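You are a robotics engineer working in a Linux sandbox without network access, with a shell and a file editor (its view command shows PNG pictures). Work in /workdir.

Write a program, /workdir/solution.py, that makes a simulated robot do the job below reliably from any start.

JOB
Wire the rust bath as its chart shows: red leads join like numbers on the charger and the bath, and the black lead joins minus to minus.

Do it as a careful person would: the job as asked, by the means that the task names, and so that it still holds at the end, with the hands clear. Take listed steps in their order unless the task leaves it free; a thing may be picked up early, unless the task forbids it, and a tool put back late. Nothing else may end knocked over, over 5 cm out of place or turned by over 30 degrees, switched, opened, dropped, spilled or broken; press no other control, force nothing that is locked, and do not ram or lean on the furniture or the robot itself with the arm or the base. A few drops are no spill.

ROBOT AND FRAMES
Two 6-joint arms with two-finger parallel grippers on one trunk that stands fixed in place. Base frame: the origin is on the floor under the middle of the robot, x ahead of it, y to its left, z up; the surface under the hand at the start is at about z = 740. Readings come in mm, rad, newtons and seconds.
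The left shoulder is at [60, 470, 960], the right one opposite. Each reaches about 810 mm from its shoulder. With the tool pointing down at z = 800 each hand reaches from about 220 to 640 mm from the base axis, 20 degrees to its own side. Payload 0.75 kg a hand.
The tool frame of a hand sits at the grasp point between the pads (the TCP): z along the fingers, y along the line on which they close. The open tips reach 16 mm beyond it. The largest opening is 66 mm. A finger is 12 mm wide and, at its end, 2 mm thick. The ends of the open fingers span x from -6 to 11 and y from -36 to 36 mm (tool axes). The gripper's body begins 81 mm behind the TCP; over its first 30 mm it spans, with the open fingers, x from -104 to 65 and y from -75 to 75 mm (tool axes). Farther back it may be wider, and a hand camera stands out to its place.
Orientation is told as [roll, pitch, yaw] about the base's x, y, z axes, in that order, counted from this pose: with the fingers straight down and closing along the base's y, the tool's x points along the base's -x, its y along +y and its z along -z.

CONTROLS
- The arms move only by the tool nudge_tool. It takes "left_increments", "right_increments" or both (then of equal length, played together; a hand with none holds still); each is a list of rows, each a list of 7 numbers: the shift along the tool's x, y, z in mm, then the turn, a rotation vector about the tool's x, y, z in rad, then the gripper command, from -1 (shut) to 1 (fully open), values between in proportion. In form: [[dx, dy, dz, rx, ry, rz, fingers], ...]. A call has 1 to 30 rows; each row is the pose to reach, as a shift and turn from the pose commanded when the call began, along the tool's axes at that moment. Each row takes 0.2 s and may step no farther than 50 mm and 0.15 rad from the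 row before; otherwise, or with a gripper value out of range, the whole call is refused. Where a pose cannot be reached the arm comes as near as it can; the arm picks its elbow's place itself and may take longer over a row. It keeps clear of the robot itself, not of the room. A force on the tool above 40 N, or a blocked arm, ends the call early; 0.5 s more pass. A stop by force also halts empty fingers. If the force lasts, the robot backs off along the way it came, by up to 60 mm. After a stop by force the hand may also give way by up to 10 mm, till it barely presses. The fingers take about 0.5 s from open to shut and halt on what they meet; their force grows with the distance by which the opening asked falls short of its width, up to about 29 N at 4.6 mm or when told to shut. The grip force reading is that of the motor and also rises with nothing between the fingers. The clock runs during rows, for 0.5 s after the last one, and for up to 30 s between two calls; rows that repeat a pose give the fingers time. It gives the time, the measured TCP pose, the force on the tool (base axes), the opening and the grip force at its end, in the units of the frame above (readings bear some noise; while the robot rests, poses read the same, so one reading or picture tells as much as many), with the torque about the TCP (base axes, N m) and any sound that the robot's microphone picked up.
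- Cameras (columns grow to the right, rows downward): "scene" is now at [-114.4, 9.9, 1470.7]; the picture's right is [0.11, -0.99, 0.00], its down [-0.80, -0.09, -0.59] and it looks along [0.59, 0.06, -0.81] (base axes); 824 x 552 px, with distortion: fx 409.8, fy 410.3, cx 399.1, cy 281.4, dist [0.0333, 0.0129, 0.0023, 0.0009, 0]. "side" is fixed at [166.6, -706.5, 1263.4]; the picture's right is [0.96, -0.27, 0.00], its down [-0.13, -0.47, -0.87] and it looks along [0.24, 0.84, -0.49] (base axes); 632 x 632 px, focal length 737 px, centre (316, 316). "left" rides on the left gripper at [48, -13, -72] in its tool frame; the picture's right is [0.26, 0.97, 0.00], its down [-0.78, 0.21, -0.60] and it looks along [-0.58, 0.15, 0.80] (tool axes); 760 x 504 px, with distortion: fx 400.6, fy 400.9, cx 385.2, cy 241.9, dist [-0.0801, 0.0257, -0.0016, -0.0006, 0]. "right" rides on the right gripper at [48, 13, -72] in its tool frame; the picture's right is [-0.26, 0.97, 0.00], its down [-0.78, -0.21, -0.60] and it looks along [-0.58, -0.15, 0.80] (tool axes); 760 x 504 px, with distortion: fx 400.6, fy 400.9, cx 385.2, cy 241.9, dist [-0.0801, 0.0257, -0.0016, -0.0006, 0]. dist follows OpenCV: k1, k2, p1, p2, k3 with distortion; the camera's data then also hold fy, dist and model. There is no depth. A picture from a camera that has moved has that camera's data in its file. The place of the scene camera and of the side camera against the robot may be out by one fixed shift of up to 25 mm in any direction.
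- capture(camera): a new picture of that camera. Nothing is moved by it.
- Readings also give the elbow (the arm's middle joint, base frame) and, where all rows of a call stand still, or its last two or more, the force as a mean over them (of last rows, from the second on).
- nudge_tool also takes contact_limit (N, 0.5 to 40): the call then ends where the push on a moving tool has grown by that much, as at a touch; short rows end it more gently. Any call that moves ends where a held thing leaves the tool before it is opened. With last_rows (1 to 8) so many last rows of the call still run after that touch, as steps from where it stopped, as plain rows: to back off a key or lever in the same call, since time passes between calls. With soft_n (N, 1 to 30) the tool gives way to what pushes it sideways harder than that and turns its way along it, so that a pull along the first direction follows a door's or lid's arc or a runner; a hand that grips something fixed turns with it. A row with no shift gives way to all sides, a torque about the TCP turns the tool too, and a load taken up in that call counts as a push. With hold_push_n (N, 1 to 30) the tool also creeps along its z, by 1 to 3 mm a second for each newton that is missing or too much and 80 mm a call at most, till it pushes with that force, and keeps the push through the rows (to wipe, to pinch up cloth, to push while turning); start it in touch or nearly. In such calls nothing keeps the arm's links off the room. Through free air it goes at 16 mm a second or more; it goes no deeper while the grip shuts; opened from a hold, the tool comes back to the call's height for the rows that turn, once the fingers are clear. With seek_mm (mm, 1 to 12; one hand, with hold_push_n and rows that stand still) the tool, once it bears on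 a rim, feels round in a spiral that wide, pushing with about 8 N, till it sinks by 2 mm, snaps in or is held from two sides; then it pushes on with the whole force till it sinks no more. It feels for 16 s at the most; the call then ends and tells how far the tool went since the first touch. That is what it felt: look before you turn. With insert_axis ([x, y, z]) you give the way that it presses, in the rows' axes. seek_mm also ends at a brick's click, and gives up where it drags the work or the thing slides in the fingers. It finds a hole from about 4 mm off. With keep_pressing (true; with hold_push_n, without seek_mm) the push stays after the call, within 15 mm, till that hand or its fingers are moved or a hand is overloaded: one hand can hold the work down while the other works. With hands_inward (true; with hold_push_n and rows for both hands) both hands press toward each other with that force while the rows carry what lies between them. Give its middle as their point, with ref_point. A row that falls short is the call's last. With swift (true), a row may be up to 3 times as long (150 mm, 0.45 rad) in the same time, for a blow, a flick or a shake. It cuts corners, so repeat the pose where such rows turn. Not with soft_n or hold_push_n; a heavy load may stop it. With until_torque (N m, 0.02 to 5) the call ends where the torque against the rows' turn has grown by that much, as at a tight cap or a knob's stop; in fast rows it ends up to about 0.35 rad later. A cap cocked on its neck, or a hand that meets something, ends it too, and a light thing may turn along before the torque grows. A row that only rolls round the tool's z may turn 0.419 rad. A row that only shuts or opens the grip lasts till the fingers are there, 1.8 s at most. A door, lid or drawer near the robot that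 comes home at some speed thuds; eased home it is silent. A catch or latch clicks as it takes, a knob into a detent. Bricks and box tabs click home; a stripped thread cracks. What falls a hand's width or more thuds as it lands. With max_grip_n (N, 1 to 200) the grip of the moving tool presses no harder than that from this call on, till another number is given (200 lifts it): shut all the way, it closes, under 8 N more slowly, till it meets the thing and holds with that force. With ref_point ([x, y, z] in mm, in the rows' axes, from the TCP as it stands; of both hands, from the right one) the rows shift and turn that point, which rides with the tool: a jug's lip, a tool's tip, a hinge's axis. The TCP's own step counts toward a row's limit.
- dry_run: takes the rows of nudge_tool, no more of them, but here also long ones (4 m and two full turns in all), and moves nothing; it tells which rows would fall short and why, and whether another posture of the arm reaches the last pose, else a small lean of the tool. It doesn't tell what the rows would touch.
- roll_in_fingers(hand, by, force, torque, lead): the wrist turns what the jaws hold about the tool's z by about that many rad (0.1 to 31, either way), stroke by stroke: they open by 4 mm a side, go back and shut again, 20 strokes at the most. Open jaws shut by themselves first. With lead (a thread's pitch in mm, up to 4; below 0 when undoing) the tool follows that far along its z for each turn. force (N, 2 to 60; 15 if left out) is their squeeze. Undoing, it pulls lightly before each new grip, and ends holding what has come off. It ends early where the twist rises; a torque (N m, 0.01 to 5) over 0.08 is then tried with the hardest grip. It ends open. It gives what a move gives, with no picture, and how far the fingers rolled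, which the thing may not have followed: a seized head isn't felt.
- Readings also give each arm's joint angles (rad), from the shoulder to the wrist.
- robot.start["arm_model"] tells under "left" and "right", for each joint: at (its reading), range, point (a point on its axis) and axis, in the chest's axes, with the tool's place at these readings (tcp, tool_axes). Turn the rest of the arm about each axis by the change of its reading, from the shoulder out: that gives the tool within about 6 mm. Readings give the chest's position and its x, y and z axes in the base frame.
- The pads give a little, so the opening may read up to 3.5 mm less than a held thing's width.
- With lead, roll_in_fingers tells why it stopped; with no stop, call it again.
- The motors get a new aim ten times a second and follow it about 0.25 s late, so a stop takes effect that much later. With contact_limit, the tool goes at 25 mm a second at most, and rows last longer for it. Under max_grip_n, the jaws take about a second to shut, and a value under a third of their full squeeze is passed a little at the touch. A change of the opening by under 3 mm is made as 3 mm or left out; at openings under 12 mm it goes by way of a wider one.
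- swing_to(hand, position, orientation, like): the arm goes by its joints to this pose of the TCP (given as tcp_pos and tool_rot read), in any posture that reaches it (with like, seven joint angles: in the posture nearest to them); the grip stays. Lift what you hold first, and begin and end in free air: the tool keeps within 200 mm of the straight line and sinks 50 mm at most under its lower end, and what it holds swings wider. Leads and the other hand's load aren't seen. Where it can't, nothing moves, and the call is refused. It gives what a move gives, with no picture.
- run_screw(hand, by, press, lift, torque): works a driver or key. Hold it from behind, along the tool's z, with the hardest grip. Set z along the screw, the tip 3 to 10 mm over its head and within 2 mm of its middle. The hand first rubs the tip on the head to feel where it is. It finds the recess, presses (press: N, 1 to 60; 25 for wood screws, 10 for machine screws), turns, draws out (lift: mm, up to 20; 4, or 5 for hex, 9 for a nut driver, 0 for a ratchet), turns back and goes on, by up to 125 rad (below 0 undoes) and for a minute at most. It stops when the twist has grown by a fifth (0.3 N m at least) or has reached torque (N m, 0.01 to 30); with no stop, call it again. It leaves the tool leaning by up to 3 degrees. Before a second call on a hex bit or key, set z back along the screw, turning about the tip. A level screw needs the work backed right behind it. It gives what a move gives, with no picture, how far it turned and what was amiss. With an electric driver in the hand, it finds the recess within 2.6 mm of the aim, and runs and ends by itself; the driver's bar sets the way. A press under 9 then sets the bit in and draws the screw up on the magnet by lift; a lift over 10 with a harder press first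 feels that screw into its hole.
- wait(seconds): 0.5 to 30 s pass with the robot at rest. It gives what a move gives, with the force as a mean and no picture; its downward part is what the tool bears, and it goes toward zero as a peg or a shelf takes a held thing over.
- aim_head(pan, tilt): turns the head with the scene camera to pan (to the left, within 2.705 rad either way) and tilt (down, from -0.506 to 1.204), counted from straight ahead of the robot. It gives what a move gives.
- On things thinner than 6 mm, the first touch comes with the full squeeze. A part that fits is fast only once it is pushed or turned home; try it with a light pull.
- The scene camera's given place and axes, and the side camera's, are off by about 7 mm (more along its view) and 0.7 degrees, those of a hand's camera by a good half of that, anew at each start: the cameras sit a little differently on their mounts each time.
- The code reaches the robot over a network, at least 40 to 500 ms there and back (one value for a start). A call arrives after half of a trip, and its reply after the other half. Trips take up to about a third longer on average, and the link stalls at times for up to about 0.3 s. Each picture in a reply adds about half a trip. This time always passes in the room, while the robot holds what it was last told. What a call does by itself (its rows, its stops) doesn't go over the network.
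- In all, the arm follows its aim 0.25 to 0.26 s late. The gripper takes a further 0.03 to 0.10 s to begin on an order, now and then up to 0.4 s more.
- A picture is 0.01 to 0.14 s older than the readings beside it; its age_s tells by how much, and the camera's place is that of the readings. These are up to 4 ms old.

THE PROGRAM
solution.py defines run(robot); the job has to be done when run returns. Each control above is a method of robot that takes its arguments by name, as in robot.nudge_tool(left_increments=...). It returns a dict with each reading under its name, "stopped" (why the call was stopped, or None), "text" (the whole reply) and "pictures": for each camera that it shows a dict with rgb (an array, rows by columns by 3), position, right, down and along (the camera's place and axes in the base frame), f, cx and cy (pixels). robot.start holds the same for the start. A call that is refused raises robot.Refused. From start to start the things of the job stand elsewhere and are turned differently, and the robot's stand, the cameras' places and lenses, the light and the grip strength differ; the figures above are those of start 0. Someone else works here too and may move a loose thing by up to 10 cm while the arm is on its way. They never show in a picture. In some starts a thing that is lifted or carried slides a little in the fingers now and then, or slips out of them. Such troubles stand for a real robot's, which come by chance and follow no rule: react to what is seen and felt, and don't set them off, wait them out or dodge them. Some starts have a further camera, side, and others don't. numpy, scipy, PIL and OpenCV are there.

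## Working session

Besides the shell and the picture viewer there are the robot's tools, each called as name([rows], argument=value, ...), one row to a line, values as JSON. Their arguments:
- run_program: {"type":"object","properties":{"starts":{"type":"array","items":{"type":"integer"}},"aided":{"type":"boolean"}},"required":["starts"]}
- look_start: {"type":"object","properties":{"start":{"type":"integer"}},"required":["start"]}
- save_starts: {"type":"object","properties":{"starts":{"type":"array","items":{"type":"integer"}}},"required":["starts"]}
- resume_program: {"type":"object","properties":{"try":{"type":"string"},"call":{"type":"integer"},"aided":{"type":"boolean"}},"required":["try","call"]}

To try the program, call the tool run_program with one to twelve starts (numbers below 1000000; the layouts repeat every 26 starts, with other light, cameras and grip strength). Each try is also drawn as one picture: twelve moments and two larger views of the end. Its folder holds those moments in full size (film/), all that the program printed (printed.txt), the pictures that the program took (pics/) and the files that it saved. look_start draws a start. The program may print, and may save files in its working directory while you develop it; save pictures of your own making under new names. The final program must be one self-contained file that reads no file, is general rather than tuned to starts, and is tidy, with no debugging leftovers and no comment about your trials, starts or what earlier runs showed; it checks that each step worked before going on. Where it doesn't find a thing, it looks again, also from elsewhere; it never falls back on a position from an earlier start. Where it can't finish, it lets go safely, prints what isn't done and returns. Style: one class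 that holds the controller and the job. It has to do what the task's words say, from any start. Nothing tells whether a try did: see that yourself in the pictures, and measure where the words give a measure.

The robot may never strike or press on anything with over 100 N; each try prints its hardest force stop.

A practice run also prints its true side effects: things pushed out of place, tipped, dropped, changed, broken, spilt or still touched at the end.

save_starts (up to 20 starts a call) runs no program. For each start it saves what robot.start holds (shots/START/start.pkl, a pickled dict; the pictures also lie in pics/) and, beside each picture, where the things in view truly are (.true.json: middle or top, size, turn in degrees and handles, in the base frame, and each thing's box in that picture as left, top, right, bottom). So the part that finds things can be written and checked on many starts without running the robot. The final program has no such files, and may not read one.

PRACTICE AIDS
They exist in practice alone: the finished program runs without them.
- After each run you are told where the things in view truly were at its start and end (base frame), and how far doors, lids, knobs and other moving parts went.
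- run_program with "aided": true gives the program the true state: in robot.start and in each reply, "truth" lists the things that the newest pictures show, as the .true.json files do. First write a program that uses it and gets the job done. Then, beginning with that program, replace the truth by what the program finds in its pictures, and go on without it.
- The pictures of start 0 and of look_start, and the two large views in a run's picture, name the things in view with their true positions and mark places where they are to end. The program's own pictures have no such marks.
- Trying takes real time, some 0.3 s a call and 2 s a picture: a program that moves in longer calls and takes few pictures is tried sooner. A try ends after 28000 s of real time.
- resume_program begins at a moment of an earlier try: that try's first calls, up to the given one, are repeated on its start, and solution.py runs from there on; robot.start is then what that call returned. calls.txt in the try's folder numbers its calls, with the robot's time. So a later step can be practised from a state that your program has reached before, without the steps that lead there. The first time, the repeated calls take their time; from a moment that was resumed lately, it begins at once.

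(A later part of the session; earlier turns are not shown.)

```bash
cd /workdir && sed -n 1,520p ctl.py
```

```text
class Mishap(Exception):
    """A step did not go as it should."""


class Wiring:
    """Joins the charger and the bath, one plug at a time, in an order that keeps the cords off the empty sockets."""

    CHARGER_ORDER = ("minus", "4", "3", "2", "1")
    BATH_ORDER = ("2", "1", "minus", "3", "4")
    SLANT = np.radians(51)
    TRIM = np.radians(45)
    GRAZING = np.radians(58)
    SEAT = np.array([2.4, 0, 13.6])
    LOOKOUTS = np.array([(70, 20, 85, 0.6), (45, 12, 35, 0.25), (20, 8, 13, 0)])

    def __init__(self, robot):
        self.robot = robot
        self.last = robot.start
        self.shoulder = {hand: np.array(self.last["chest position"]) + np.array(self.last["chest axes"]).T
                         @ robot.start["arm_model"][hand]["point"][1] for hand in SIDES}
        self.grip = {hand: 66. for hand in SIDES}
        self.lag = {hand: np.zeros(6) for hand in SIDES}
        self.mount = {}
        for hand in SIDES:
            p, R = self.pose(hand)
            view = make_view(robot.start["pictures"][hand])
            at, axes = R.T @ (view.p - p), R.T @ view.R
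            self.mount[hand] = Bag(told_p=at, told_R=axes, p=at, R=axes, quality=0.)
        self.offset = {hand: np.zeros(3) for hand in SIDES}
        self.devices = [charger_model(), bath_model()]
        for device in self.devices:
            device.p, device.heading, device.seen_by = None, 0., {}
        self.plugs = []
        self.ghosts = []
        self.leads = {}
        self.failed = Counter()
        self.held = None
        self.scene = None
        self.table = np.zeros(CELLS.shape[:2], bool)

    # ---------------------------------------------------------------- moving

    def pose(self, hand):
        return (np.array(self.last[hand + "_tcp_pos"], float),
                Rotation.from_euler("xyz", self.last[hand + "_tool_rot"]).as_matrix() @ STRAIGHT_DOWN)

    def width(self, hand):
        return self.last[hand + "_grip_width"]

    def chain(self, hand, change=np.zeros(6)):
        """The tool's pose on the chest and its Jacobian, with the joints turned by change from their readings."""
        model, angles = self.robot.start["arm_model"][hand], self.last[hand + "_joint angles"]
        R, shift, joints = np.eye(3), np.zeros(3), []
        for i, more in zip(JOINTS, change):
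            axis, point = R @ model["axis"][i], R @ model["point"][i] + shift
            joints.append((axis, point))
            swing = turn(axis * (angles[i] + more - model["at"][i]))
            R, shift = swing @ R, swing @ (shift - point) + point
        p = R @ model["tcp"] + shift
        return p, R @ np.transpose(model["tool_axes"]), np.stack([np.r_[np.cross(axis, p - point), axis] for axis, point in joints], 1)

    def joint_step(self, hand, twist):
        """The turns of the joints that shift and turn the tool by twist."""
        p, R, _ = self.chain(hand)
        goal, step, weight = (p + twist[:3], turn(twist[3:]) @ R), np.zeros(6), np.repeat([1, 200], 3)
        for _ in range(3):
            *pose, J = self.chain(hand, step)
            J = J * weight[:, None]
            step = step + np.linalg.solve(J.T @ J + 25 * np.eye(6), J.T @ (twist_between(pose, goal) * weight))
        return step

    def send(self, hand, poses, origin=None, **options):
        """Plays poses, counted from origin, on one hand."""
        p, R = origin or self.pose(hand)
        fingers = float(np.clip(self.grip[hand] / 33 - 1, -1, 1))
        rows = [[*map(float, R.T @ (q - p)), *map(float, turn_of(R.T @ Q)), fingers] for q, Q in poses]
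        try:
            self.last = self.robot.nudge_tool(**{hand + "_increments": rows}, **options)
        except self.robot.Refused as refusal:
            raise Mishap(f"a move was refused: {refusal}")
        if self.last["stopped"]:
            self.lag[hand] = PLAY * [0, 1, 0, 0, 0, 0]
        if self.held and "snap" in self.last["text"]:
            self.held.home = True
        if self.held and self.held.hand == hand and self.width(hand) < 8 and not (self.held.stands or self.held.home):
            self.held.plug.p, self.held.plug.seen = np.r_[self.pose(hand)[0][:2], LYING], False
            self.held = None
            raise Mishap("the plug slipped out of the fingers")
        if self.last["stopped"]:
            raise Mishap(f"the {hand} arm was stopped: {self.last['stopped']}")

    def angles(self, hand, p, R):
        """Heading, lean and roll of a pose, with the heading counted round from the way the arm points."""
        heading, roll, lean = Rotation.from_matrix(R @ STRAIGHT_DOWN).as_euler("ZXY")
        arm = heading_of(p - 200 * R[:, 2] - self.shoulder[hand])
        return np.array([arm + wrapped(heading - arm), -lean, roll])

    def path(self, hand, start, goal, step):
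        """Poses from start to goal: in a straight line, or bowed toward the shoulder and upward as reach, room and cord ask."""
        a, b = self.angles(hand, *start), self.angles(hand, *goal)
        inward, far = level(heading_of(self.shoulder[hand] - (start[0] + goal[0]) / 2)), np.linalg.norm(goal[0] - start[0])

        def comfort(poses):
            return np.min([(self.ease(hand, p, R), self.room(hand, p - self.offset[hand], R, self.grip[hand]) / 100,
                            self.slack(p - self.offset[hand]) / 400) for p, R in poses], 0)

        enough, paths = np.minimum(comfort([start, goal]), 0.3) - [0.12, 0.04, 0.03], []
        for bow in sorted((x * inward + z * UP for x in (0, 30, 60, 100) for z in (0, 35, 70, 110)), key=np.linalg.norm):
            n = int(max((far + 3 * np.linalg.norm(bow)) / step, np.linalg.norm(b - a) / 0.115)) + 1
            poses = [(start[0] + k * (goal[0] - start[0]) + bow * np.sin(np.pi * k), tool_axes(*(a + k * (b - a))))
                     for k in np.arange(1, n + 1) / n]
            spare = (comfort(poses) - enough).min()
            if spare >= 0 or (far < 100 and np.linalg.norm(b - a) < 0.5):
                return poses
            paths.append((spare - np.linalg.norm(bow) / 1000, poses))
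        return max(paths, key=lambda path: path[0])[1]

    def move(self, hand, p, R, within=None, step=35.):
        """Goes straight to a pose through free air, then corrects on the readings till it is within so many mm."""
        for _ in range(6):
            poses = [self.pose(hand)] + self.path(hand, self.pose(hand), (p, R), step)
            if len(poses) <= 3:
                self.creep(hand, p, R)
            else:
                self.send(hand, poses[1:21])
                self.lag[hand] = PLAY * np.sign(self.joint_step(hand, 0.2 * twist_between(*poses[:21][-2:])))
            if len(poses) <= 21:
                break
        for _ in range(5):
            miss = twist_between(self.pose(hand), (p, R))
            if np.linalg.norm(miss[:3]) > 45 or np.linalg.norm(miss[3:]) > 0.25:
                raise Mishap(f"the {hand} arm fell short")
            if not within or np.linalg.norm(miss * [1, 1, 0.5, 100, 100, 100]) < within:
                break
            self.creep(hand, p, R)

    def creep(self, hand, p, R, free=True, push=0.):
        """A short, exact move. Each joint is told to go further by the lag of its friction, and by what it gives under
        a downward push (N) on the held pin. In free air that lag is known anew for each joint that moves."""
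        start, lag, J = self.pose(hand), self.lag[hand], self.chain(hand)[2]
        step = self.joint_step(hand, twist_between(start, (p, R)))
        way = step + self.joint_step(hand, np.r_[-2 * np.sign(push) * UP, 0, 0, 0])
        lead = np.where(np.abs(way) > 0.0008, np.sign(way) * PLAY, np.clip(lag, -PLAY, PLAY))
        if push:
            lead = lead + J.T @ np.r_[-push * UP, np.cross(R @ (self.held.p + TIP * self.held.axis), -push * UP)] / STIFFNESS
        knots = [lag, lead, lead + step]
        changes = [a + k * (b - a) for a, b in zip(knots, knots[1:])
                   for n in [int(np.linalg.norm(J @ (b - a) * np.repeat([1, 150], 3)) / (5 if push else 14)) + 1] for k in np.arange(1, n + 1) / n]
        self.send(hand, [self.chain(hand, change)[:2] for change in changes[-30:]], self.chain(hand, lag)[:2])
        moved = -self.joint_step(hand, twist_between(self.pose(hand), start))
        lag = lead + step - moved
        self.lag[hand] = np.where(np.abs(moved) > 0.0026, np.sign(moved) * PLAY, np.clip(lag, -PLAY, PLAY)) if free else lag

    def lower(self, hand, p, R, doubt):
        """Lowers the hand on the vertical through p till it rests lightly on something, which is due within doubt mm of p.

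        Returns how high above p it stands."""
        now = self.pose(hand)[0][2] - p[2]
        for height in np.arange(doubt + 4, -doubt - 5, -2.5):
            if height < now - 1:
                self.creep(hand, p + height * UP, R, free=height > doubt)
                before, now = now, self.pose(hand)[0][2] - p[2]
                if now > max(height + 2.2, before - 1.2) and (now < doubt + 1 or self.last[hand + "_force"][2] > 12):
                    break
        return now

    def bear(self, hand, R, push):
        """Presses the held plug down with push (N) till it sinks no further."""
        line = self.pose(hand)[0]
        for _ in range(6):
            before = self.pose(hand)[0][2]
            self.creep(hand, np.r_[line[:2], before], R, free=False, push=push)
            if self.pose(hand)[0][2] > before - 0.7:
                break

    def set_grip(self, hand, width, force=200.):
        self.grip[hand] = width
        self.send(hand, [self.pose(hand)] * 3, max_grip_n=force)

    def park(self, hand):
        home = np.array([300., 430 * SIDES[hand], 1030])
        p, R = self.pose(hand)
        if np.linalg.norm(p - home) < 40:
            return
        try:
            if p[2] < 930:
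                self.move(hand, np.r_[p[:2] - unit(p[:2] - self.shoulder[hand][:2]) * (p[0] > 380) * 30, 950], R)
            self.grip[hand] = 66.
            self.move(hand, home, STRAIGHT_DOWN, step=45.)
        except Mishap:
            try:
                self.last = self.robot.swing_to(hand=hand, position=home.tolist(), orientation=[0., 0., 0.],
                                                like=list(self.robot.start[hand + "_joint angles"]))
            except self.robot.Refused as refusal:
                raise Mishap(f"the {hand} arm can't get clear: {refusal}")

    # ---------------------------------------------------------------- reach and room

    def ease(self, hand, p, R):
        """How far the arm stays from its limits at a pose: at least 1 when at ease, below 0 when it can't get there."""
        upper, fore = 305.9, 300.
        wrist = p - 200 * R[:, 2] - self.shoulder[hand]
        far = np.linalg.norm(wrist)
        if not 150 < far < 600:
            return -1 - abs(far - 600) / 100
        out, rise = level(heading_of(wrist)), np.arcsin(wrist[2] / far)
        shoulder = rise + np.arccos((upper ** 2 + far ** 2 - fore ** 2) / (2 * upper * far))
        slope = rise - np.arccos((fore ** 2 + far ** 2 - upper ** 2) / (2 * fore * far))
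        forearm, side, z = out * np.cos(slope) + UP * np.sin(slope), np.cross(UP, out), R[:, 2]
        hinge = unit(np.cross(forearm, z))
        bend = np.arccos(np.clip(forearm @ z, -1, 1))
        twist = np.arctan2(z @ side, z @ np.cross(side, forearm))
        spin = np.arctan2(R[:, 1] @ np.cross(z, hinge), R[:, 1] @ hinge)
        facing = wrapped(heading_of(np.cross(R[:, 1], UP)) - heading_of(wrist))
        return min((598 - far) / 40, (shoulder - 0.2) / 0.1, (bend - 0.2) / 0.25, (2.12 - bend) / 0.15,
                   (2.75 - abs(twist)) / 0.3, (2.85 - max(abs(spin), abs(facing))) / 0.3)

    def socket(self, device, name):
        return device.p + turn(UP * device.heading) @ device.sockets[name]

    def slack(self, p):
        """How much cord is to spare with the held plug at p."""
        mate = self.held and self.held.plug.mate
        return CORD - np.linalg.norm(p - (self.socket(*mate.socket) + 30 * UP if mate.socket else mate.p)) if mate else CORD

    def room(self, hand, p, R, width, but=None):
        """The gap between the gripper and the fixed or standing things, leaving aside the plug or device that it works on;
        p is in the scene camera's reckoning."""
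        local, finger = gripper_points(hand, width)
        points = local @ R.T + p
        gaps = [3 * (points[~finger, 2].min() - TABLE - 7),
                box_distance(points + self.offset[hand], np.array([-130., 0, 633]), 0, [300, 900, 200]).min() - 5]
        for device in self.devices:
            if device.p is None:
                continue
            doubt = -5 if device is but else 0.08 * np.linalg.norm(local - [0, 0, 15], axis=1)
            for x, deep, wide, top in device.solids:
                centre = device.p + x * level(device.heading) + (top - 100 - device.top) * UP
                resting = finger * any(plug is but and plug.p[2] > top for plug in self.plugs)
                gaps.append((box_distance(points, centre, device.heading, [deep, wide, 100]) - doubt + 16 * resting).min())
            gaps += [box_distance(points, self.socket(device, name) + UP * 20, 0, [7, 7, 22]).min() for name in device.filled]
            gaps.append(box_distance(points, np.array([device.p[0] + 240, 0, 850]), 0, [100, 900, 180]).min())
        for plug in self.plugs:
            if plug.socket is None and plug.seen and plug is not but and points[:, 2].min() < plug.p[2] + 33:
                gaps.append(box_distance(points, plug.p, heading_of(plug.axis), [14, 6, 6]).min() + 7)
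        return min(gaps)

    def grasp(self, p, axis, slant, roll, flip=False):
        """The pose and the opening that take a lying plug, with the fingers at slant to its axis and their tips on the table."""
        R = tool_axes(heading_of(axis) + np.pi * (not flip), slant - np.pi / 2, roll)
        width = 31 - 22 * abs(roll)
        low = -np.min(np.stack(grid((-1.6, 8.3), (-width / 2 - 2, width / 2 + 2), [15]), 1) @ R[2])
        rise = unit(UP - R[:, 1] * R[2, 1])
        return p - axis * (10 if slant < 1.1 else 1) + rise * (low - 7.5) / rise[2], R, width

    def grasp_merit(self, hand, plug, p, axis, style):
        q, R, width = self.grasp(p, axis, *style)
        merit = min(1, *(self.ease(hand, q + self.offset[hand] + UP * up, R) for up in (0, 90)))
        return min(merit, (self.room(hand, q, R, width, plug) - 2) / 12) if merit > 0 else merit

    def sure_merit(self, hand, plug, p, axis, slant, swing):
        """The merit of a grasp for plugging that still holds if the plug lies turned by swing, either way."""
        merit = 1.
        for angle in (0, swing, -swing):
            if merit > 0:
                merit = min(merit, self.grasp_merit(hand, plug, p, turn(UP * angle) @ axis, (slant, 0, False)))
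        return merit

    def best_grasp(self, hand, plug, to_insert, at=None):
        """The best way for a hand to take a plug, as it lies or at another pose, as (merit, style); merit is below 0 if
< truncated lines 271-290 >
...+ [0, 0, 0, lean])]
        poses = [self.plugging_pose(hand, socket, heading, held, *stage) for stage in stages]
        twisted = [self.plugging_pose(hand, socket, heading + twist, held, 0, 0, -10) for twist in (-0.07, 0.07)]
        known = device.seen_by.get(hand)
        shift = known.wrist if known else self.offset[hand] + 12 * flat(socket - self.shoulder[hand])
        return min(1, *(self.ease(hand, p + shift, R) for p, R in poses + twisted),
                   *((self.room(hand, p, R, 26, device) - 1) / 8 for p, R in poses))

    def best_heading(self, hand, device, name):
        """The best side from which a hand can plug into a socket, as (merit, heading)."""
        merits = {aside: self.heading_merit(hand, device, name, device.heading + aside) for aside in np.radians(np.arange(-67.5, 68, 7.5))}
        return max((min(merit, merit * (1 - 0.4 * abs(aside))), device.heading + aside) for aside, merit in merits.items())

    # ---------------------------------------------------------------- looking

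    def look(self, hand):
        """A picture of a hand's camera, placed by the fingers that it sees."""
        view, mount, width = make_view(self.robot.capture(camera=hand)["pictures"][hand]), self.mount[hand], self.width(hand)
        R = view.R @ mount.told_R.T
        p = view.p - R @ mount.told_p
        if mount.quality < 0.9 and width > 25:
            view.p, view.R = mount.told_p, mount.told_R
            fingers = finger_outline(width)
            fit = fit_outline(view, lambda x: placed(fingers, x[:3] + view.p - turn(x[3:]) @ view.p, turn(x[3:])),
                              [4, 4, 4, .005, .005, .005], [40, 30, 20, 10, 5, 3, 2])
            if fit.good.mean() > max(mount.quality, 0.4):
                back = turn(-fit.x[3:])
                mount.p, mount.R, mount.quality = mount.told_p - back @ fit.x[:3], back @ mount.told_R, fit.good.mean()
        view.p, view.R, view.tcp = p + R @ mount.p, R @ mount.R, p
        view.hidden = finger_mask(view, p, R, width)
        return view

    def open_table(self, eye, spots, margin=4.):
        """Which spots lie before or beside the devices, and are not covered by them as seen from eye."""
        free = spots[:, 0] < max(device.p[0] for device in self.devices) + 70
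        for device in self.devices:
            for z in np.linspace(LYING, device.top, 6):
                at = spots + (eye - spots) * (z - LYING) / (eye[2] - LYING)
                free &= box_distance(at, device.p, device.heading, [*device.half, 200]) > margin - 12 * (z > LYING)
        return free

    def find_devices(self, view):
        for device in self.devices:
            guess = (np.array([520, 50, device.top]), np.eye(3), 300) if device.p is None else (device.p, turn(UP * device.heading), 130)
            found = find_device(view, device, *guess, 0.55, [8, 8, .5, .005, .005, .08], 8)
            if found.score < 0.3:
                raise Mishap(f"the {device.name} is not in sight")
            for known in device.seen_by.values():
                known.p = known.p + found.p - device.p
            device.p, device.heading = found.p, heading_of(found.R[:, 0])

    def loose_plugs(self, view, lift, shift=np.zeros(3)):
        """The plugs that lie on the table or on the charger; shift is where the view's camera takes the scene camera's origin to be."""
        charger, eye = self.devices[0], view.p - shift
        seen = lying_plugs(view, LYING, lift, lambda spots: self.open_table(eye, spots - shift))
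        seen += lying_plugs(view, charger.top + 7.5, lift, lambda spots: box_distance(spots - shift, charger.p, charger.heading, [*charger.half, 99]) < 0)
        standing = [self.socket(device, name) + 18 * UP for device in self.devices for name in device.filled]
        return [plug for plug in seen if plug.edges > 0.55 and plug.paint > 0.22
                and all(np.linalg.norm(np.cross(p - eye, unit(plug.p - shift - eye))) > 15 for p in standing)]

    def looks_empty(self, device, name):
        """Whether the scene picture shows the bare device where a plug in this socket would hide it."""
        at, (colour, green, heights) = self.socket(device, name), device.behind_plug
        up, aside = grid(heights, (-3, 0, 3))
        px = project(self.scene, at + up[:, None] * UP + aside[:, None] * unit(np.cross(at - self.scene.p, UP)))
        return sample(self.scene.paint, colour, px).mean() > 0.85 and sample(self.scene.edge, GREEN, px).mean() > green

    def survey(self):
        """With the hands out of the way, finds the devices and the loose plugs, and checks the plugged ones."""
        for hand in sorted(SIDES, key=lambda hand: self.pose(hand)[0][2]):
            self.park(hand)
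        if self.scene is None:
            self.last = self.robot.aim_head(pan=0.1, tilt=0.9)
        self.scene = make_view(self.robot.capture(camera="scene")["pictures"]["scene"])
        self.find_devices(self.scene)
        seen = [fit for fit in self.loose_plugs(self.scene, 0.5) if all(np.linalg.norm(fit.p - p) > 12 for p in self.ghosts) or fit.edges > 0.85]
        for plug in self.plugs:
            plug.seen = False
            surplus = (sum(fit.colour == plug.colour and fit.edges > 0.7 and fit.paint > 0.4 for fit in seen)
                       - sum(other.colour == plug.colour and other.socket is None for other in self.plugs))
            if plug.socket and surplus > 0 and self.looks_empty(*plug.socket):
                print(f"the plug is out of socket {plug.socket[1]} of the {plug.socket[0].name}")
                del plug.socket[0].filled[plug.socket[1]]
                plug.p, plug.socket, plug.stirred = self.socket(*plug.socket), None, True
        self.follow(seen)
        self.table |= self.spanned()

    def spanned(self):
        """The cells between the things that stand and lie on the table."""
        points = [device.p + turn(UP * device.heading) @ [0, side * device.half[1], 0] for device in self.devices for side in (1, -1)]
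        points += [plug.p + s * plug.axis for plug in self.plugs if plug.socket is None and plug.seen for s in (-24, 30)]
        hull = cv2.convexHull(np.stack(cell_of(np.array(points))[::-1], 1).astype(np.int32))
        return cv2.fillConvexPoly(np.zeros(self.table.shape, np.uint8), hull, 1).astype(bool)

    def follow(self, seen):
        """Matches the plugs in a picture to those that are missing, which stay about where they were unless their lead was
        handled; the rest are new."""
        loose = [plug for plug in self.plugs if plug.socket is None and not plug.seen]
        cost = np.array([[(np.sqrt(np.linalg.norm(a.p - b.p)) + 3 * (1 - a.axis @ b.axis)) * (0.4 if a.stirred else 1)
                          + 1000 * (a.colour != b.colour) - 8 * b.edges - 6 * (a.stirred or not a.missed) for b in seen]
                         for a in loose]).reshape(len(loose), len(seen))
        new = set(range(len(seen)))
        for i, j in zip(*linear_sum_assignment(np.minimum(cost, 0))):
            if cost[i, j] < 0:
                plug, fit = loose[i], seen[j]
                plug.sure &= not plug.stirred and fit.edges < 0.8 and np.linalg.norm(plug.p - fit.p) < 50
                if not plug.sure:
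                    plug.p, plug.axis = fit.p, flat(fit.axis)
                plug.seen, plug.stirred = True, False
                new.remove(j)
        for plug in loose:
            plug.missed = not plug.seen
        for plug in (seen[j] for j in new):
            if sum(known.colour == plug.colour for known in self.plugs if known.mate) < (8 if plug.colour == RED else 2):
                self.plugs.append(Bag(p=plug.p, axis=flat(plug.axis), colour=plug.colour, seen=True, missed=False, stirred=False,
                                      sure=False, mate=None, socket=None, tried=[], laid=[]))
        self.pair()
        if sum(plug.mate is not None for plug in self.plugs) == 10:
            self.plugs = [plug for plug in self.plugs if plug.mate]

    def pair(self):
        """Finds out which plugs are the two ends of one lead, which lies stretched across the table, by following the cords."""
        for colour in (RED, DARK):
            single = [plug for plug in self.plugs if plug.mate is None and plug.colour == colour and plug.seen]
            left = [i for i, plug in enumerate(single) if plug.axis[1] > 0]
            right = [i for i, plug in enumerate(single) if plug.axis[1] <= 0]
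            if not left or not right:
                continue
            length = cord_lengths(self.scene, np.array([plug.p - 28 * plug.axis for plug in single]), colour)
            spans = np.array([[single[i].p - single[j].p for j in right] for i in left])
            fits = (np.abs(spans[..., 0]) < 200) & (380 < spans[..., 1]) & (spans[..., 1] < 590)
            for i, j in zip(*linear_sum_assignment(length[left][:, right] + 0.03 * spans[..., 0] ** 2 + 1e6 * ~fits)):
                if fits[i, j]:
                    single[left[i]].mate, single[right[j]].mate = single[right[j]], single[left[i]]

    def match(self, hand, seen):
        """Tells which of the known plugs each one in a hand's picture is (or None), by the pattern that they make."""
        known = [plug for plug in self.plugs if plug.socket is None and plug.seen]
        trust = np.array([plug.edges * ramp(np.linalg.norm((plug.p - self.pose(hand)[0])[:2]), 240, 120) for plug in seen])
        best = (0., [None] * len(seen))
        for shift in [a.p - b.p for a in seen for b in known if a.colour == b.colour]:
            off = np.linalg.norm((shift - self.offset[hand])[:2])
            gaps = np.array([[np.linalg.norm((a.p - b.p - shift)[:2]) + 99 * (a.colour != b.colour) + 20 * (1 - a.axis @ b.axis)
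                              for b in known] for a in seen])
            merit = trust @ np.maximum(1 - gaps.min(1) / 18, 0) + 0.8 - off / 40
            if off < 60 and merit > best[0]:
                best = (merit, [known[gap.argmin()] if gap.min() < 14 else None for gap in gaps])
        return best[1]

    def spot(self, hand, plug):
        """Finds a plug in the picture of a hand above it."""
        seen = [other for other in lying_plugs(self.look(hand), plug.p[2]) if other.edges > 0.5 and other.paint > 0.15]
        matches = self.match(hand, seen)
        for other, known in zip(seen, matches):
            if known is plug:
                return other
        for other, known in zip(seen, matches):
            at = np.r_[(other.p - self.offset[hand])[:2], plug.p[2]]
            if known is None and other.colour == plug.colour and other.edges > 0.62 and np.linalg.norm(at - plug.p) < 50:
                plug.p, plug.axis, plug.sure = at, flat(other.axis), True
                raise Mishap("the plug lies otherwise than it seemed")
        plug.sure = False
        self.ghosts.append(plug.p)
        raise Mishap("the plug is not where it was")

    def viewpoint(self, spot):
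        """The merit, the hand and the pose for a look at a spot of the table from nearly straight above."""
        views = []
        for hand in SIDES:
            for aside, lean in zip(*grid(np.arange(-1.5, 1.6, 0.5), (-0.45, -0.2, 0.05))):
                R = tool_axes(heading_of(spot - self.shoulder[hand]) + aside, lean)
                p = spot - R @ [-72, 0, 190]
                merit = min(1, self.ease(hand, p + self.offset[hand], R), (self.room(hand, p, R, 66) - 25) / 20)
                views.append((merit * (0.5 - lean - 0.15 * abs(aside)), hand, p + self.offset[hand], R))
        return max(views, key=lambda view: view[0])

    def search(self, near, found):
        """Looks over the table with the hands' cameras, from near outward, till found() holds."""
        middle = np.mean([device.p for device in self.devices], 0)
        spots = np.stack(grid((200, middle[0] - 150, middle[0]), middle[1] + np.arange(-300, 301, 200), [LYING]), 1)
        for spot in [np.r_[near[:2], LYING], *sorted(spots, key=lambda spot: np.linalg.norm(spot - near))]:
            merit, hand, p, R = self.viewpoint(spot)
            if merit <= 0:
                continue
            self.park(next(other for other in SIDES if other != hand))
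            self.move(hand, np.r_[p[:2], max(p[2], 980)], R)
            self.move(hand, p, R)
            seen = self.loose_plugs(self.look(hand), 6., self.offset[hand])
            new = [plug for plug, known in zip(seen, self.match(hand, seen)) if known is None]
            for plug in new:
                plug.p = np.r_[(plug.p - self.offset[hand])[:2], LYING if plug.p[2] < 790 else self.devices[0].top + 7.5]
            self.follow(new)
            if found():
                return self.park(hand)
        self.ghosts = []
        raise Mishap("a plug is nowhere to be seen")

    def gauge(self, view, anew=False):
        """Measures how the plug sits in the fingers, and hides it in the view."""
        held, mount, colour = self.held, self.mount[self.held.hand], self.held.plug.colour
        own = Bag(**{**vars(view), "p": mount.p, "R": mount.R, "edge": view.hue})
        own.hidden = finger_mask(own, np.zeros(3), np.eye(3), self.width(held.hand) + 1, [-SIDES[held.hand]])
        best = fit_held(own, held.p, held.axis, colour)
        if anew or best.ends < 0.7:
            moved = fit_held(own, held.p * [1, 0, 1], unit(held.axis * [1, 0, 1]), colour, search=True)
            if moved.match > best.match + (-0.05 if anew or best.match < 0.38 else 0.12):
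                best = moved
        if best.match < 0.38:
            raise Mishap("the plug does not sit well in the fingers")
        held.p, held.axis = best.p, best.axis
        outline = project(own, plug_outline(own.p, held.p, held.axis, colour)[:, :3])
        view.hidden |= cv2.fillConvexPoly(np.zeros(view.hidden.shape, np.uint8), cv2.convexHull(outline.round().astype(np.int32)), 1).astype(bool)

    def lift(self, p):
        """Lifts the held plug off the table and measures how it sits."""
        hand = self.held.hand
        self.move(hand, p, self.pose(hand)[1], step=25.)
        self.gauge(self.look(hand), anew=True)

    def sight(self, hand, device, name, *spans):
        """Finds a device in a hand's picture, within the least of these spans (mm) that holds it. Its top is level, which
        tells how the hand truly stands. Notes any cord at the socket, and tells whether it saw the device."""
        view = self.look(hand)
        self.gauge(view)
        known = self.belief(hand, device)
        view.p, view.R = view.tcp + known.tilt @ (view.p - view.tcp), known.tilt @ view.R
        upright, fits = turn(UP * device.heading), []
        for span, lift in [(span, 0) for span in spans] + [(spans[-1], lift * min(1, spans[-1] / 15)) for lift in (7, -7)]:
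            spread = np.repeat([10, .06], 3) * min(1, span / 25)
            fits.append(find_device(view, device, known.p + lift * UP, upright, span, 0.15 * (span > 20), spread, min(6., 1 + span / 5), view.tcp))
            if fits[-1].score > 0.45:
```

```bash
cd /workdir && sed -n 268,292p ctl.py
```

```text
    def best_grasp(self, hand, plug, to_insert, at=None):
        """The best way for a hand to take a plug, as it lies or at another pose, as (merit, style); merit is below 0 if
        there is none. Ways that have failed count less."""
        p, axis = at or (plug.p, plug.axis)
        ways = [(self.grasp_merit(hand, plug, p, axis, style) * (0.85 - 1.5 * abs(roll) - 0.7 * (UPRIGHT - slant)), style)
                for slant in (UPRIGHT, 1.25) for roll in (0, -0.13, 0.13, -0.24, 0.24, -0.33, 0.33)
                for style in [(slant, roll, False), (slant, roll, True)][:2 - to_insert]]
        if to_insert:
            ways.append((self.sure_merit(hand, plug, p, axis, self.SLANT, 0.12), (self.SLANT, 0, False)))
        return max((merit * 0.4 ** plug.tried.count((hand, style)), style) for merit, style in ways)

    def plugging_pose(self, hand, socket, heading, held, back=0., aside=0., up=0., lean=0.):
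        """The pose that holds the tip of the pin so far before a socket, to the hand's own side of it and above it."""
        R, left = tool_axes(heading, self.SLANT), np.cross(UP, level(heading))
        R = turn(left * lean) @ aligning(R @ held.axis, -UP) @ R
        return socket - back * level(heading) + aside * SIDES[hand] * left + up * UP - R @ (held.p + TIP * held.axis), R

    def heading_merit(self, hand, device, name, heading):
        """How well a hand can plug into a socket while it faces heading: up to 1, and below 0 if it can't."""
        held = self.held or Bag(p=np.array([4., 0, 12]), axis=np.array([np.sin(self.GRAZING), 0, np.cos(self.GRAZING)]))
        socket, lean = self.socket(device, name), self.excess(held)
        stages = [(0, 0, -16, 0), (0, 6, 0, lean), (28, 0, 0, lean), *(self.LOOKOUTS[1:] + [0, 0, 0, lean])]
        poses = [self.plugging_pose(hand, socket, heading, held, *stage) for stage in stages]
        twisted = [self.plugging_pose(hand, socket, heading + twist, held, 0, 0, -10) for twist in (-0.07, 0.07)]
```

```bash
cd /workdir && sed -n 520,790p ctl.py
```

```text
            if fits[-1].score > 0.45:
                break
        found = max(fits, key=lambda fit: fit.score)
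        if found.score < 0.3 and found.discs[name] < 14:
            return False
        wrong = upright @ found.R.T
        p, tilt, fingers = view.tcp + wrong @ (found.p - view.tcp), wrong @ known.tilt, self.pose(hand)[1][:, 2]
        device.seen_by[hand] = Bag(p=p, tilt=tilt, wrist=p - device.p + 200 * (tilt @ fingers - fingers))
        self.held.hindered |= spans[-1] < 50 and cord_near(view, device, name, found.p, found.R)
        return True

    def belief(self, hand, device):
        """Where a device stands by a hand's readings, and the turn that takes the read axes of its tool to the true ones."""
        return device.seen_by.get(hand) or Bag(p=device.p + self.offset[hand], tilt=np.eye(3))

    # ---------------------------------------------------------------- handling

    def home_in(self, hand, plug, style):
        """Brings the open fingers close over a lying plug by sight. Returns the plug as the hand sees it."""
        q, R, width = self.grasp(plug.p + self.offset[hand], plug.axis, *style)
        self.grip[hand] = 66.
        self.move(hand, q + UP * 150 - 30 * level(heading_of(q - self.shoulder[hand])), R)
        self.move(hand, q + UP * 90 + 30 * (style[0] - self.SLANT) * flat(R[:, 0]), R)
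        seen = self.spot(hand, plug)
        self.grip[hand] = width
        for height in (40, 17, 17, 17):
            q, R, _ = self.grasp(seen.p, flat(seen.axis), *style)
            if self.ease(hand, q, R) < -0.2:
                raise Mishap("the plug lies turned out of reach")
            self.move(hand, q + UP * height, R, within=2.)
            view = self.look(hand)
            fits = lying_plugs(view, seen.p[2], allowed=lambda spots: np.linalg.norm(spots - seen.p, axis=1) < 30)
            fits = [fit for fit in fits if fit.colour == plug.colour and np.linalg.norm(fit.p - seen.p) < 18 and fit.axis @ seen.axis > 0.7]
            seen = max(fits + [fit_resting(view, seen.p, seen.axis, plug.colour, 6.)], key=lambda fit: fit.edges)
            if seen.edges < 0.45:
                raise Mishap("the plug is no longer under the hand")
            q, R, _ = self.grasp(seen.p, flat(seen.axis), *style)
            if height < 20 and np.linalg.norm((q - self.pose(hand)[0])[:2]) < 2.5:
                break
        for other in SIDES:
            if other == hand or not self.offset[other].any():
                self.offset[other] = (seen.p - plug.p) * [1, 1, 0]
        return seen

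    def close_on(self, hand, seen, along, style, shallow):
        """Feels for the table and closes on a plug so far from its middle; a shallow grip leaves the plug room to turn past
        the fingertips. Tells whether the fingers hold the plug and nothing else."""
        axis, usual = flat(seen.axis), 1.7 if seen.colour == RED else 4.8
        q, R, width = self.grasp(seen.p + along * axis, axis, *style)
        if along:
            self.move(hand, self.pose(hand)[0] + 16 * UP, R)
            self.move(hand, q + 17 * UP, R, within=2.)
        contact = self.lower(hand, q, R, 6)
        if contact > 11:
            return False
        centre, pin = R.T @ (seen.p - q), R.T @ axis
        rise = 10.7 - centre[2] - (3 - centre[0]) * pin[2] / pin[0]
        self.creep(hand, *self.pose(hand), free=False)
        if shallow and rise > 1.5:
            for height in (12, 6, 3, 0):
                self.creep(hand, q + (np.clip(contact, usual - 1, usual + 1.5) + rise + height) * UP, R)
        self.set_grip(hand, 0.)
        if 11 < self.width(hand) < 16:
            return True
        self.set_grip(hand, width)
        return False

    def take(self, hand, plug, to_insert):
        """Takes a lying plug by the middle or, where something lies against it there, nearer to one of its ends."""
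        _, style = self.best_grasp(hand, plug, to_insert)
        plug.tried.append((hand, style))
        seen = self.home_in(hand, plug, style)
        plug.stirred = plug.mate.stirred = True
        if not any(self.close_on(hand, seen, along, style, to_insert and style[0] > self.SLANT and not along) for along in (0, 7, -6)):
            raise Mishap("the fingers did not close on the plug")
        q, R = self.pose(hand)
        self.held = Bag(hand=hand, plug=plug, p=R.T @ (seen.p - q) * [1, 0, 1], axis=unit(R.T @ seen.axis * [1, 0, 1]), style=style,
                        stands=None, home=False, hindered=False)
        self.lift(q + UP * 85 - 15 * flat(seen.axis))
        plug.tried = []

    def hover(self, p, axis, style, height):
        """Brings the held plug so high over a spot of the table. Returns the pose in which it would lie there."""
        hand = self.held.hand
        q, R, _ = self.grasp(p + self.offset[hand], axis, *style)
        here = self.pose(hand)[0]
        if here[2] > q[2] + 120:
            self.move(hand, np.r_[q[:2] - 30 * unit(q[:2] - self.shoulder[hand][:2]), min(here[2], 930)], R)
        self.move(hand, q + UP * 70 - 20 * axis, R)
        self.move(hand, q + UP * height, R, within=4.)
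        return q, R

    def lay(self, p, axis, doubt):
        held, hand = self.held, self.held.hand
        q, R = self.hover(p, axis, (held.style[0], 0, held.style[2]), doubt + 13)
        self.lower(hand, q, R, doubt)
        held.plug.p, held.plug.axis = p, axis
        held.plug.laid.append((p, axis))
        self.held = None
        self.set_grip(hand, 30.)
        self.move(hand, self.pose(hand)[0] + UP * 60, R)

    def excess(self, held):
        """How much flatter than suits its camera the hand has to be for the held plug to stand upright."""
        return max(np.arctan2(held.axis[0], held.axis[2]) - self.GRAZING, 0)

    def misfit(self):
        """How far the held plug is from its slant, and from its place along its own axis, for plugging; up to 1 will do."""
        slant = np.arctan2(self.held.axis[0], self.held.axis[2])
        along = self.held.p @ [np.sin(self.SLANT), 0, np.cos(self.SLANT)]
        return abs(slant - self.GRAZING) / 0.31, abs(along - 11) / 7

    def trim(self, device, name):
        """Gives the held plug its slant for plugging: pressed flat on the table in a light grip, it turns between the pads."""
        held, hand = self.held, self.held.hand
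        for enough in (0.09, 0.16):
            cramped = self.excess(held) > 0.02 and self.best_heading(hand, device, name)[0] < 0.15
            if self.misfit()[1] > 1.3 or not (cramped or self.excess(held) > enough):
                break
            held.style = (self.TRIM, 0, False)
            _, p, axis = self.better_place(held.plug, None, {hand: (1, held.style)})
            held.plug.laid.append((p, axis))
            q, R = self.hover(p, axis, held.style, 30)
            self.set_grip(hand, 0., 5.)
            self.lower(hand, q, R, 11)
            self.bear(hand, R, 9.)
            self.creep(hand, *self.pose(hand), free=False)
            held.axis = unit(held.axis + 2 * R.T @ axis)
            self.set_grip(hand, 0.)
            self.lift(self.pose(hand)[0] + UP * 70)
        if max(self.misfit()) > 1:
            raise Mishap("the plug does not take its place in the fingers")

    def rake(self, plug):
        """Draws a plug out with the fingertips from where it lies too close to something to be gripped."""
        ways = []
        for heading in heading_of(plug.axis) + np.array([1.1, 1.57, 2.04, -1.1, -1.57, -2.04]):
            out = -level(heading)
            gain, far = max((min(0.5, max(self.best_grasp(hand, plug, False, (plug.p + far * out, plug.axis))[0] for hand in SIDES)) - far / 400, far)
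                            for far in (20, 35, 50, 70))
            if gain <= 0:
                continue
            for hand in SIDES:
                for lean, beyond in zip(*grid((0.15, 0.3, 0.45, 0.6), (16, 11, 6))):
                    R = tool_axes(heading, lean)
                    grasp = -beyond * out - 7 * UP - R @ CORNER
                    ease = min(self.ease(hand, plug.p + self.offset[hand] + grasp + more, R) for more in (0, far * out, 60 * (out + UP)))
                    merit = min(1, ease, (self.room(hand, plug.p + grasp, R, 12, plug) + 1) / 5)
                    ways.append((merit * (gain + beyond / 16 - 0.4 * lean + 0.2 * abs(np.cross(out, plug.axis)[2])), hand, grasp, R, out, far + beyond - 7))
        merit, hand, grasp, R, out, far = max(ways, key=lambda way: way[0], default=(0,) * 6)
        if merit <= 0:
            raise Mishap("the plug is out of the hands' reach")
        for height in (130, 60):
            self.move(hand, plug.p + self.offset[hand] + grasp + 60 * out + height * UP, R, within=8.)
        q = self.spot(hand, plug).p * [1, 1, 0] + plug.p[2] * UP + grasp
        self.grip[hand] = 12.
        self.move(hand, q + 26 * UP, R, within=2.)
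        q = q + (self.lower(hand, q, R, 12) + 1) * UP
        plug.stirred = True
        for part in np.linspace(0, far, int(far / 12) + 2)[1:]:
            self.creep(hand, q + part * out, R)
        self.move(hand, q + far * out + 70 * UP, R)
        plug.p, plug.tried = plug.p + (far - 7) * out, []

    def aim(self, device, name, heading, back=0., aside=0., up=0., lean=0.):
        """The pose to ask of the holding hand so that the pin truly stands at these offsets from a socket."""
        if max(self.misfit()) > 1.4:
            raise Mishap("the plug has turned in the fingers")
        held, known = self.held, self.belief(self.held.hand, device)
        p, R = self.plugging_pose(held.hand, self.socket(device, name) + known.p - device.p, heading, held, back, aside, up, lean + self.excess(held))
        return p, known.tilt.T @ R

    def approach(self, device, name, heading):
        """Brings the pin close to a socket by sight, and starts again from further off where it loses sight of it."""
        hand = self.held.hand
        lookouts = self.LOOKOUTS + [2.5 * max((self.held.p + TIP * self.held.axis)[0] - 30, 0), 0, 0, 0]
        while lookouts[0, 0] < 170 and self.ease(hand, *self.aim(device, name, heading, *lookouts[0])) < 0.4:
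            lookouts[0] += (12, 0, -2, -0.02)
        p, R = self.aim(device, name, heading, *lookouts[0])
        before = [p + [-back, 0, -10] for back in (40, 20)]
        self.move(hand, next((q for q in before if self.ease(hand, q, R) > 0.3), p), R)
        for again in range(3):
            for offsets, within, spans in zip(lookouts, (12., 5., 2.5), ((110,), (18, 30), (6, 15))):
                self.move(hand, *self.aim(device, name, heading, *(offsets + again * np.array([12, -4, 3, 0]))), within=within)
                if not self.sight(hand, device, name, *spans):
                    break
            else:
                return
            device.seen_by.pop(hand, None)
        raise Mishap(f"the {hand} hand does not see the {device.name}")

    def alight(self, device, name, heading, aside, drift=np.zeros(3)):
        """Sets the pin down lightly, so far beside a socket, allowing for the drift of the arm. Returns the pose aimed at."""
        hand = self.held.hand
        p, R = self.aim(device, name, heading, 0, aside)
        if self.pose(hand)[0][2] < p[2] + 5:
            self.creep(hand, np.r_[self.pose(hand)[0][:2], p[2] + 9], R)
        self.move(hand, p - drift + 9 * UP, R, within=2.5)
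        self.lower(hand, p - drift, R, 2)
        return p, R

    def sweep(self, device, name, heading, way):
        """Runs the pin round a socket, one way (1) or the other (-1), to push any cord clear."""
        hand = self.held.hand
        for angle in way * np.radians(np.arange(0, 391, 30)):
            p, R = self.aim(device, name, heading, 10.5 * np.sin(angle), 10.5 * np.cos(angle))
            self.creep(hand, np.r_[p[:2], max(self.pose(hand)[0][2], p[2])], R, free=False, push=1.)
        self.held.hindered = False

    def sound(self, device, name, sunk=0.):
        """With the pin pressed on a device's top, or sunk so far into it, learns how far it is from the camera, which a
        picture tells only roughly."""
        held, hand = self.held, self.held.hand
        self.sight(hand, device, name, 2, 6)
        (p, R), known = self.pose(hand), self.belief(hand, device)
        ball, R = held.p + (TIP - PIN) * held.axis, known.tilt @ R
        ray = unit(ball - self.mount[hand].p)
        further = (known.p[2] + PIN - sunk - (p + R @ ball)[2]) / (R @ ray)[2]
        held.hindered |= further > 5
        held.p = held.p + ray * np.clip(further, -6, 3) * (further <= 5)

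    def touch(self, device, name, heading):
        """Sets the pin down beside the hole and sounds it there."""
        self.bear(self.held.hand, self.alight(device, name, heading, 6.5)[1], 3.5)
        self.sound(device, name)

    def pivot(self, angle):
        """Steepens the hand by angle about the tip of the pin, which it keeps lightly pressed down."""
        hand, tip = self.held.hand, self.held.p + TIP * self.held.axis
        R, steps = self.pose(hand)[1], int(abs(angle) / 0.07 + 0.7)
        for step in range(steps):
            (p, Q), goal = self.pose(hand), turn(R[:, 1] * angle * (step + 1) / steps) @ R
            self.creep(hand, p + (Q - goal) @ tip, goal, free=False, push=4.)

    def press(self, rim):
        """Pushes the held plug down ever harder from where its pin has come to rest, twisting it to and fro once it is in the
        hole, and easing off if the hand wanders; rim is the height of the hole's rim. Returns the depth of the pin."""
        held, hand, force = self.held, self.held.hand, 5.
        tip, steep = held.p + TIP * held.axis, self.pose(hand)[1]
        self.pivot(-self.excess(held))
        p, R = self.pose(hand)
        line = at = p + R @ tip
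        for side in (1, -1) * 12:
            depth, home = rim - at[2], held.home
            line = at if depth < 5 else line
            Q = turn(UP * 0.07 * side * (depth > 5 and not home)) @ R
            self.creep(hand, np.r_[line[:2], at[2]] - Q @ tip, Q, free=False, push=force)
            at = self.pose(hand)[0] + self.pose(hand)[1] @ tip
            force += 2.5 * (rim - at[2] < depth + 1.5 and not held.home)
            depth = rim - at[2]
            if depth > 8:
                held.stands = (np.r_[line[:2], rim + TIP - 11.5], steep)
            if (home or force > (21 if depth > 3.5 else 10) or np.linalg.norm(self.last[hand + "_force"]) > 34
                    or np.linalg.norm((at - line)[:2]) > 6 or depth > 19):
                break
        self.creep(hand, *self.pose(hand), free=False)
        depth = rim - (self.pose(hand)[0] + self.pose(hand)[1] @ tip)[2]
        if depth < 6.5:
            held.stands = None
        return depth

    def shove(self):
        """Pushes a plug that stands in its socket home with the fingertips on its shoulder, for it would slide between the pads."""
        held, hand = self.held, self.held.hand
        centre, R = held.stands
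        self.set_grip(hand, 22.)
        self.move(hand, centre + (BODY + 4.5) * UP + 3 * flat(R[:, 2]) - R @ CORNER, R, within=1.5)
        self.set_grip(hand, 0., 5.)
        line = self.pose(hand)[0]
        for push in (4, 8, 8, 14, 20, 25, 29, 32):
            if not held.home and np.linalg.norm(self.last[hand + "_force"]) < 34:
```

```bash
cd /workdir && sed -n 790,1030p ctl.py
```

```text
            if not held.home and np.linalg.norm(self.last[hand + "_force"]) < 34:
                self.creep(hand, np.r_[line[:2], self.pose(hand)[0][2]], R, free=False, push=push)
        self.creep(hand, *self.pose(hand), free=False)

    def pull_out(self):
        """Lifts the held plug off a device, twisting it out of the socket if need be. Tells whether it came; if it sticks,
        the hand only lifts the device a little, and sinks again as it eases off."""
        held, hand = self.held, self.held.hand
        if held.stands:
            centre, R = held.stands
            self.set_grip(hand, 22.)
            self.move(hand, centre - R @ self.SEAT, R, within=1.5)
            held.p = self.SEAT
            self.set_grip(hand, 0.)
        start, R = self.pose(hand)
        for i, pull in enumerate(range(2, 28, 3)):
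            Q = turn(UP * 0.07 * (-1) ** i) @ R
            self.creep(hand, np.r_[start[:2], self.pose(hand)[0][2] + 4] + (R - Q) @ held.p, Q, free=False, push=-pull)
            if self.pose(hand)[0][2] > start[2] + 18:
                break
        self.creep(hand, self.pose(hand)[0], R, free=False)
        if held.stands and self.pose(hand)[0][2] < start[2] + 7:
            return False
        held.stands, held.home = None, False
        return True

    def find_hole(self, device, name, heading, drift):
        """Sets the pin on a socket and presses it in; after a miss it tries once more. Adds what it learns to drift."""
        held, hand = self.held, self.held.hand
        for again in (True, False):
            p, R = self.alight(device, name, heading, 0, drift)
            drift += 0.5 * np.clip(self.pose(hand)[0] - p, -2.5, 2.5) * [1, 1, 0]
            depth = self.press((p + R @ (held.p + TIP * held.axis))[2])
            if depth > 3.5 or held.home:
                return
            if again:
                self.pivot(self.excess(held))
                self.sound(device, name, max(depth - 0.4, 0))

    def plug_in(self, device, name, heading):
        """From close before a socket, gets the held plug home in it."""
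        held, hand, drift = self.held, self.held.hand, np.zeros(3)
        for way in (1, -1, 1, -1):
            self.touch(device, name, heading)
            if held.hindered:
                self.sweep(device, name, heading, way)
                self.touch(device, name, heading)
            self.find_hole(device, name, heading, drift)
            if held.stands and not held.home:
                self.shove()
            if held.home:
                return
            held.hindered |= held.stands is not None or way < 0
            if not self.pull_out():
                return self.shove()
            self.gauge(self.look(hand), anew=True)
        raise Mishap("the plug does not go home")

    def face(self, device, name):
        """Brings the pin close before a socket, and comes again from another side if the arm turns out to be at its limit
        there. Returns the heading."""
        hand = self.held.hand
        for least in (-0.3, 0, 0):
            merit, heading = self.best_heading(hand, device, name)
            if merit < least:
                break
            self.approach(device, name, heading)
            if self.heading_merit(hand, device, name, heading) > np.clip(self.best_heading(hand, device, name)[0] - 0.1, 0, 0.15):
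                return heading
            self.move(hand, *self.aim(device, name, heading, *self.LOOKOUTS[0]))
        raise Mishap(f"the {hand} hand can't get at the socket")

    def insert(self, device, name):
        held, hand = self.held, self.held.hand
        try:
            heading = self.face(device, name)
            self.plug_in(device, name, heading)
        except Mishap:
            if not held.home:
                self.failed[hand, device.name, name] += 1
                raise
            self.creep(hand, *self.pose(hand), free=False)
        self.held = None
        held.plug.socket, device.filled[name] = (device, name), held.plug
        self.set_grip(hand, 26.)
        p, R = self.pose(hand)
        self.move(hand, p - 28 * level(heading) + 16 * UP, R)
        self.move(hand, p - 70 * level(heading) + 90 * UP, R)

    # ---------------------------------------------------------------- the job

    def free_places(self, plug, anchor):
        """Spots and directions on the table where a plug may be laid, with their costs, the best first; anchor is the socket
        of the lead's other end."""
        busy = np.maximum(cord_map(self.scene, RED), cord_map(self.scene, DARK)) > 0.7
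        busy &= box_distance(CELLS, plug.p - 4 * plug.axis, heading_of(plug.axis), [40, 16, 99]) > 0
        gap = CELL * cv2.distanceTransform((~busy).astype(np.uint8), cv2.DIST_L2, 5)
        solid = np.min([box_distance(CELLS, device.p, device.heading, [*device.half, 200]) for device in self.devices], 0)
        spots = CELLS[::3, ::3][(self.table & (gap > 5) & (solid > 14))[::3, ::3]] * [1, 1, 0] + LYING * UP
        spots = spots[self.open_table(self.scene.p, spots, 14)]
        index, heading = grid(np.arange(len(spots)), np.radians(np.arange(0, 360, 12)))
        spots, axes = spots[index], np.c_[np.cos(heading), np.sin(heading), 0 * heading]
        cost = np.linalg.norm(spots - plug.p, axis=1) / 250 + 0.7 * (1 - axes @ plug.axis)
        for s, t, need in ((-20, 0, 7), (-10, 0, 11), (0, 0, 11), (10, 0, 11), (20, 0, 5), (28, 0, 5), (2, 16, 7), (2, -16, 7)):
            cells = cell_of(spots + s * axes + t * np.cross(UP, axes))
            cost += 0.6 * np.maximum(1 - gap[cells] / need, 0) + 9 * (solid[cells] < need + 2)
        rear = spots - 24 * axes
        for p, axis in plug.laid:
            cost += 0.7 * np.exp(-np.linalg.norm(spots - p, axis=1) / 30 - 2 * (1 - axes @ axis))
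        if anchor is not None:
            span = np.linalg.norm((rear - anchor)[:, :2], axis=1)
            cost += np.maximum(span - SLACK, 0) / 50 + 9 * (span > SLACK + 70)
        if plug.mate.socket is None:
            cost += np.maximum(np.linalg.norm(rear - plug.mate.p, axis=1) - (CORD - 30), 0) / 70
        return [(spots[i], axes[i], cost[i]) for i in np.argsort(cost)[:6000]]

    def better_place(self, plug, taker, ways, anchor=None):
        """One of the hands in ways (each with its best grasp), and a place to which it can move a plug so that the hand
        named taker, if any, can take it for plugging, even if the cord turns it somewhat."""
        best = (np.inf,)
        for p, axis, cost in self.free_places(plug, self.socket(*plug.mate.socket) if plug.mate.socket else anchor):
            if cost > best[0]:
                break
            for hand, (own, (slant, _, flip)) in ways.items():
                merit = self.grasp_merit(hand, plug, p, axis, (slant, 0, flip)) if own > 0 else 0
                if taker and merit > 0.2:
                    merit = min(merit + 0.3, max(self.sure_merit(taker, plug, p, axis, slant, 0.4) for slant in (UPRIGHT, 1.25)))
                if merit > 0.2:
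                    best = min(best, (cost + 1.5 * (1 - merit) + 1 - own, hand, p, axis), key=lambda way: way[0])
        if len(best) == 1:
            raise Mishap("there is no way to move the plug to a better place")
        return best[1:]

    def graspable(self, plug):
        return max(self.best_grasp(hand, plug, False)[0] for hand in SIDES) > 0.05

    def shift(self, plug, taker, anchor=None):
        if not self.graspable(plug):
            return self.rake(plug)
        hand, p, axis = self.better_place(plug, taker, {hand: self.best_grasp(hand, plug, False) for hand in SIDES}, anchor)
        self.take(hand, plug, False)
        self.lay(p, axis, 12)

    def put_back(self):
        """After a mishap, lays down the plug that a hand still holds."""
        held, hand = self.held, self.held.hand
        start, R = self.pose(hand)
        if start[2] < 940:
            if not self.pull_out():
                return
            self.move(hand, np.r_[start[:2] - 30 * unit(start[:2] - self.shoulder[hand][:2]), min(start[2] + 90, 970)], R)
        self.lay(*self.better_place(held.plug, hand, {hand: (1, held.style)})[1:], 28)

    def way(self, plug, device, name):
        """The cost of putting a plug into a socket, the hand that does it, and whether it can take the plug as it lies."""
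        ways = []
        for hand in SIDES:
            reach = self.best_heading(hand, device, name)[0]
            take = self.best_grasp(hand, plug, True)[0]
            cost = 2 * (1 - reach) + 50 * (reach <= 0.1) + 1.5 * self.failed[hand, device.name, name]
            ways.append((cost + (1 - take if take > 0.15 else 3), hand, take > 0.15))
        return min(ways)

    def whole_leads(self, name):
        """The plugs of the known leads that are not yet spoken for and have the colour for these sockets."""
        return [plug for plug in self.plugs if plug.colour == (DARK if name == "minus" else RED)
                and plug.mate and not any(end is plug or end is plug.mate for end in self.leads.values())]

    def choose_plug(self, device, name):
        """The plug for a socket. Like-named sockets get the farthest loose lead of their colour, and each its nearer end."""
        if name not in self.leads:
            if not self.whole_leads(name):
                self.search(np.array([200, self.devices[0].p[1] + 130, LYING]), lambda: self.whole_leads(name))
            self.leads[name] = max(self.whole_leads(name), key=lambda plug: plug.p[0] + plug.mate.p[0])
        ends = [plug for plug in (self.leads[name], self.leads[name].mate) if plug.socket is None]
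        return max(ends, key=lambda plug: plug.p[1] if device is self.devices[0] else -plug.p[1])

    def dragged_well(self, plug, socket):
        """Whether a plug stays clear of the devices when its other end drags it toward a socket."""
        away = (plug.p - socket) * [1, 1, 0]
        pull = np.linalg.norm(away) - TRAIL
        return pull < 25 or all(box_distance(plug.p - pull * unit(away), device.p, device.heading, [*device.half, 200]) > 27 for device in self.devices)

    def advance(self, device, name):
        """Takes the next step toward filling a socket: plugs its plug in, or lays one end of its lead ready."""
        plug = self.choose_plug(device, name)
        if not plug.seen:
            plug.stirred = True
            self.search(plug.p, lambda: plug.seen)
        mate, socket = plug.mate, self.socket(device, name)
        _, hand, ready = self.way(plug, device, name)
        if not ready:
            self.shift(plug, hand)
        elif mate.seen and len(mate.tried + mate.laid) < 2 and not self.dragged_well(mate, socket):
            self.shift(mate, self.way(mate, self.devices[device is self.devices[0]], name)[1], socket)
        else:
            self.take(hand, plug, True)
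            self.trim(device, name)
            self.insert(device, name)

    def recover(self):
        """Leaves both hands empty."""
        for _ in range(2):
            try:
                if self.held:
                    self.put_back()
            except Mishap as mishap:
                print(mishap)
        self.held = None
        for hand in SIDES:
            if self.grip[hand] < 20:
                try:
                    self.set_grip(hand, 30.)
                except Mishap as mishap:
                    print(mishap)

    def empty_sockets(self):
        return [(device, name) for device, names in zip(self.devices, (self.CHARGER_ORDER, self.BATH_ORDER)) for name in names
                if name not in device.filled]

    def run(self):
        steps = Counter()
        while steps["mishaps"] < 40:
            try:
                self.survey()
                due = [(device, name) for device, name in self.empty_sockets() if steps[device.name, name] < 14]
                if not due:
                    break
                device, name = due[0]
                steps[device.name, name] += 1
                self.advance(device, name)
            except Mishap as mishap:
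                print(f"mishap: {mishap}")
                steps["mishaps"] += 1
                self.recover()
        empty = ", ".join(f"{name} of the {device.name}" for device, name in self.empty_sockets())
        print(f"not wired: {empty}" if empty else "all five leads are plugged in")


def run(robot):
    Wiring(robot).run()
```

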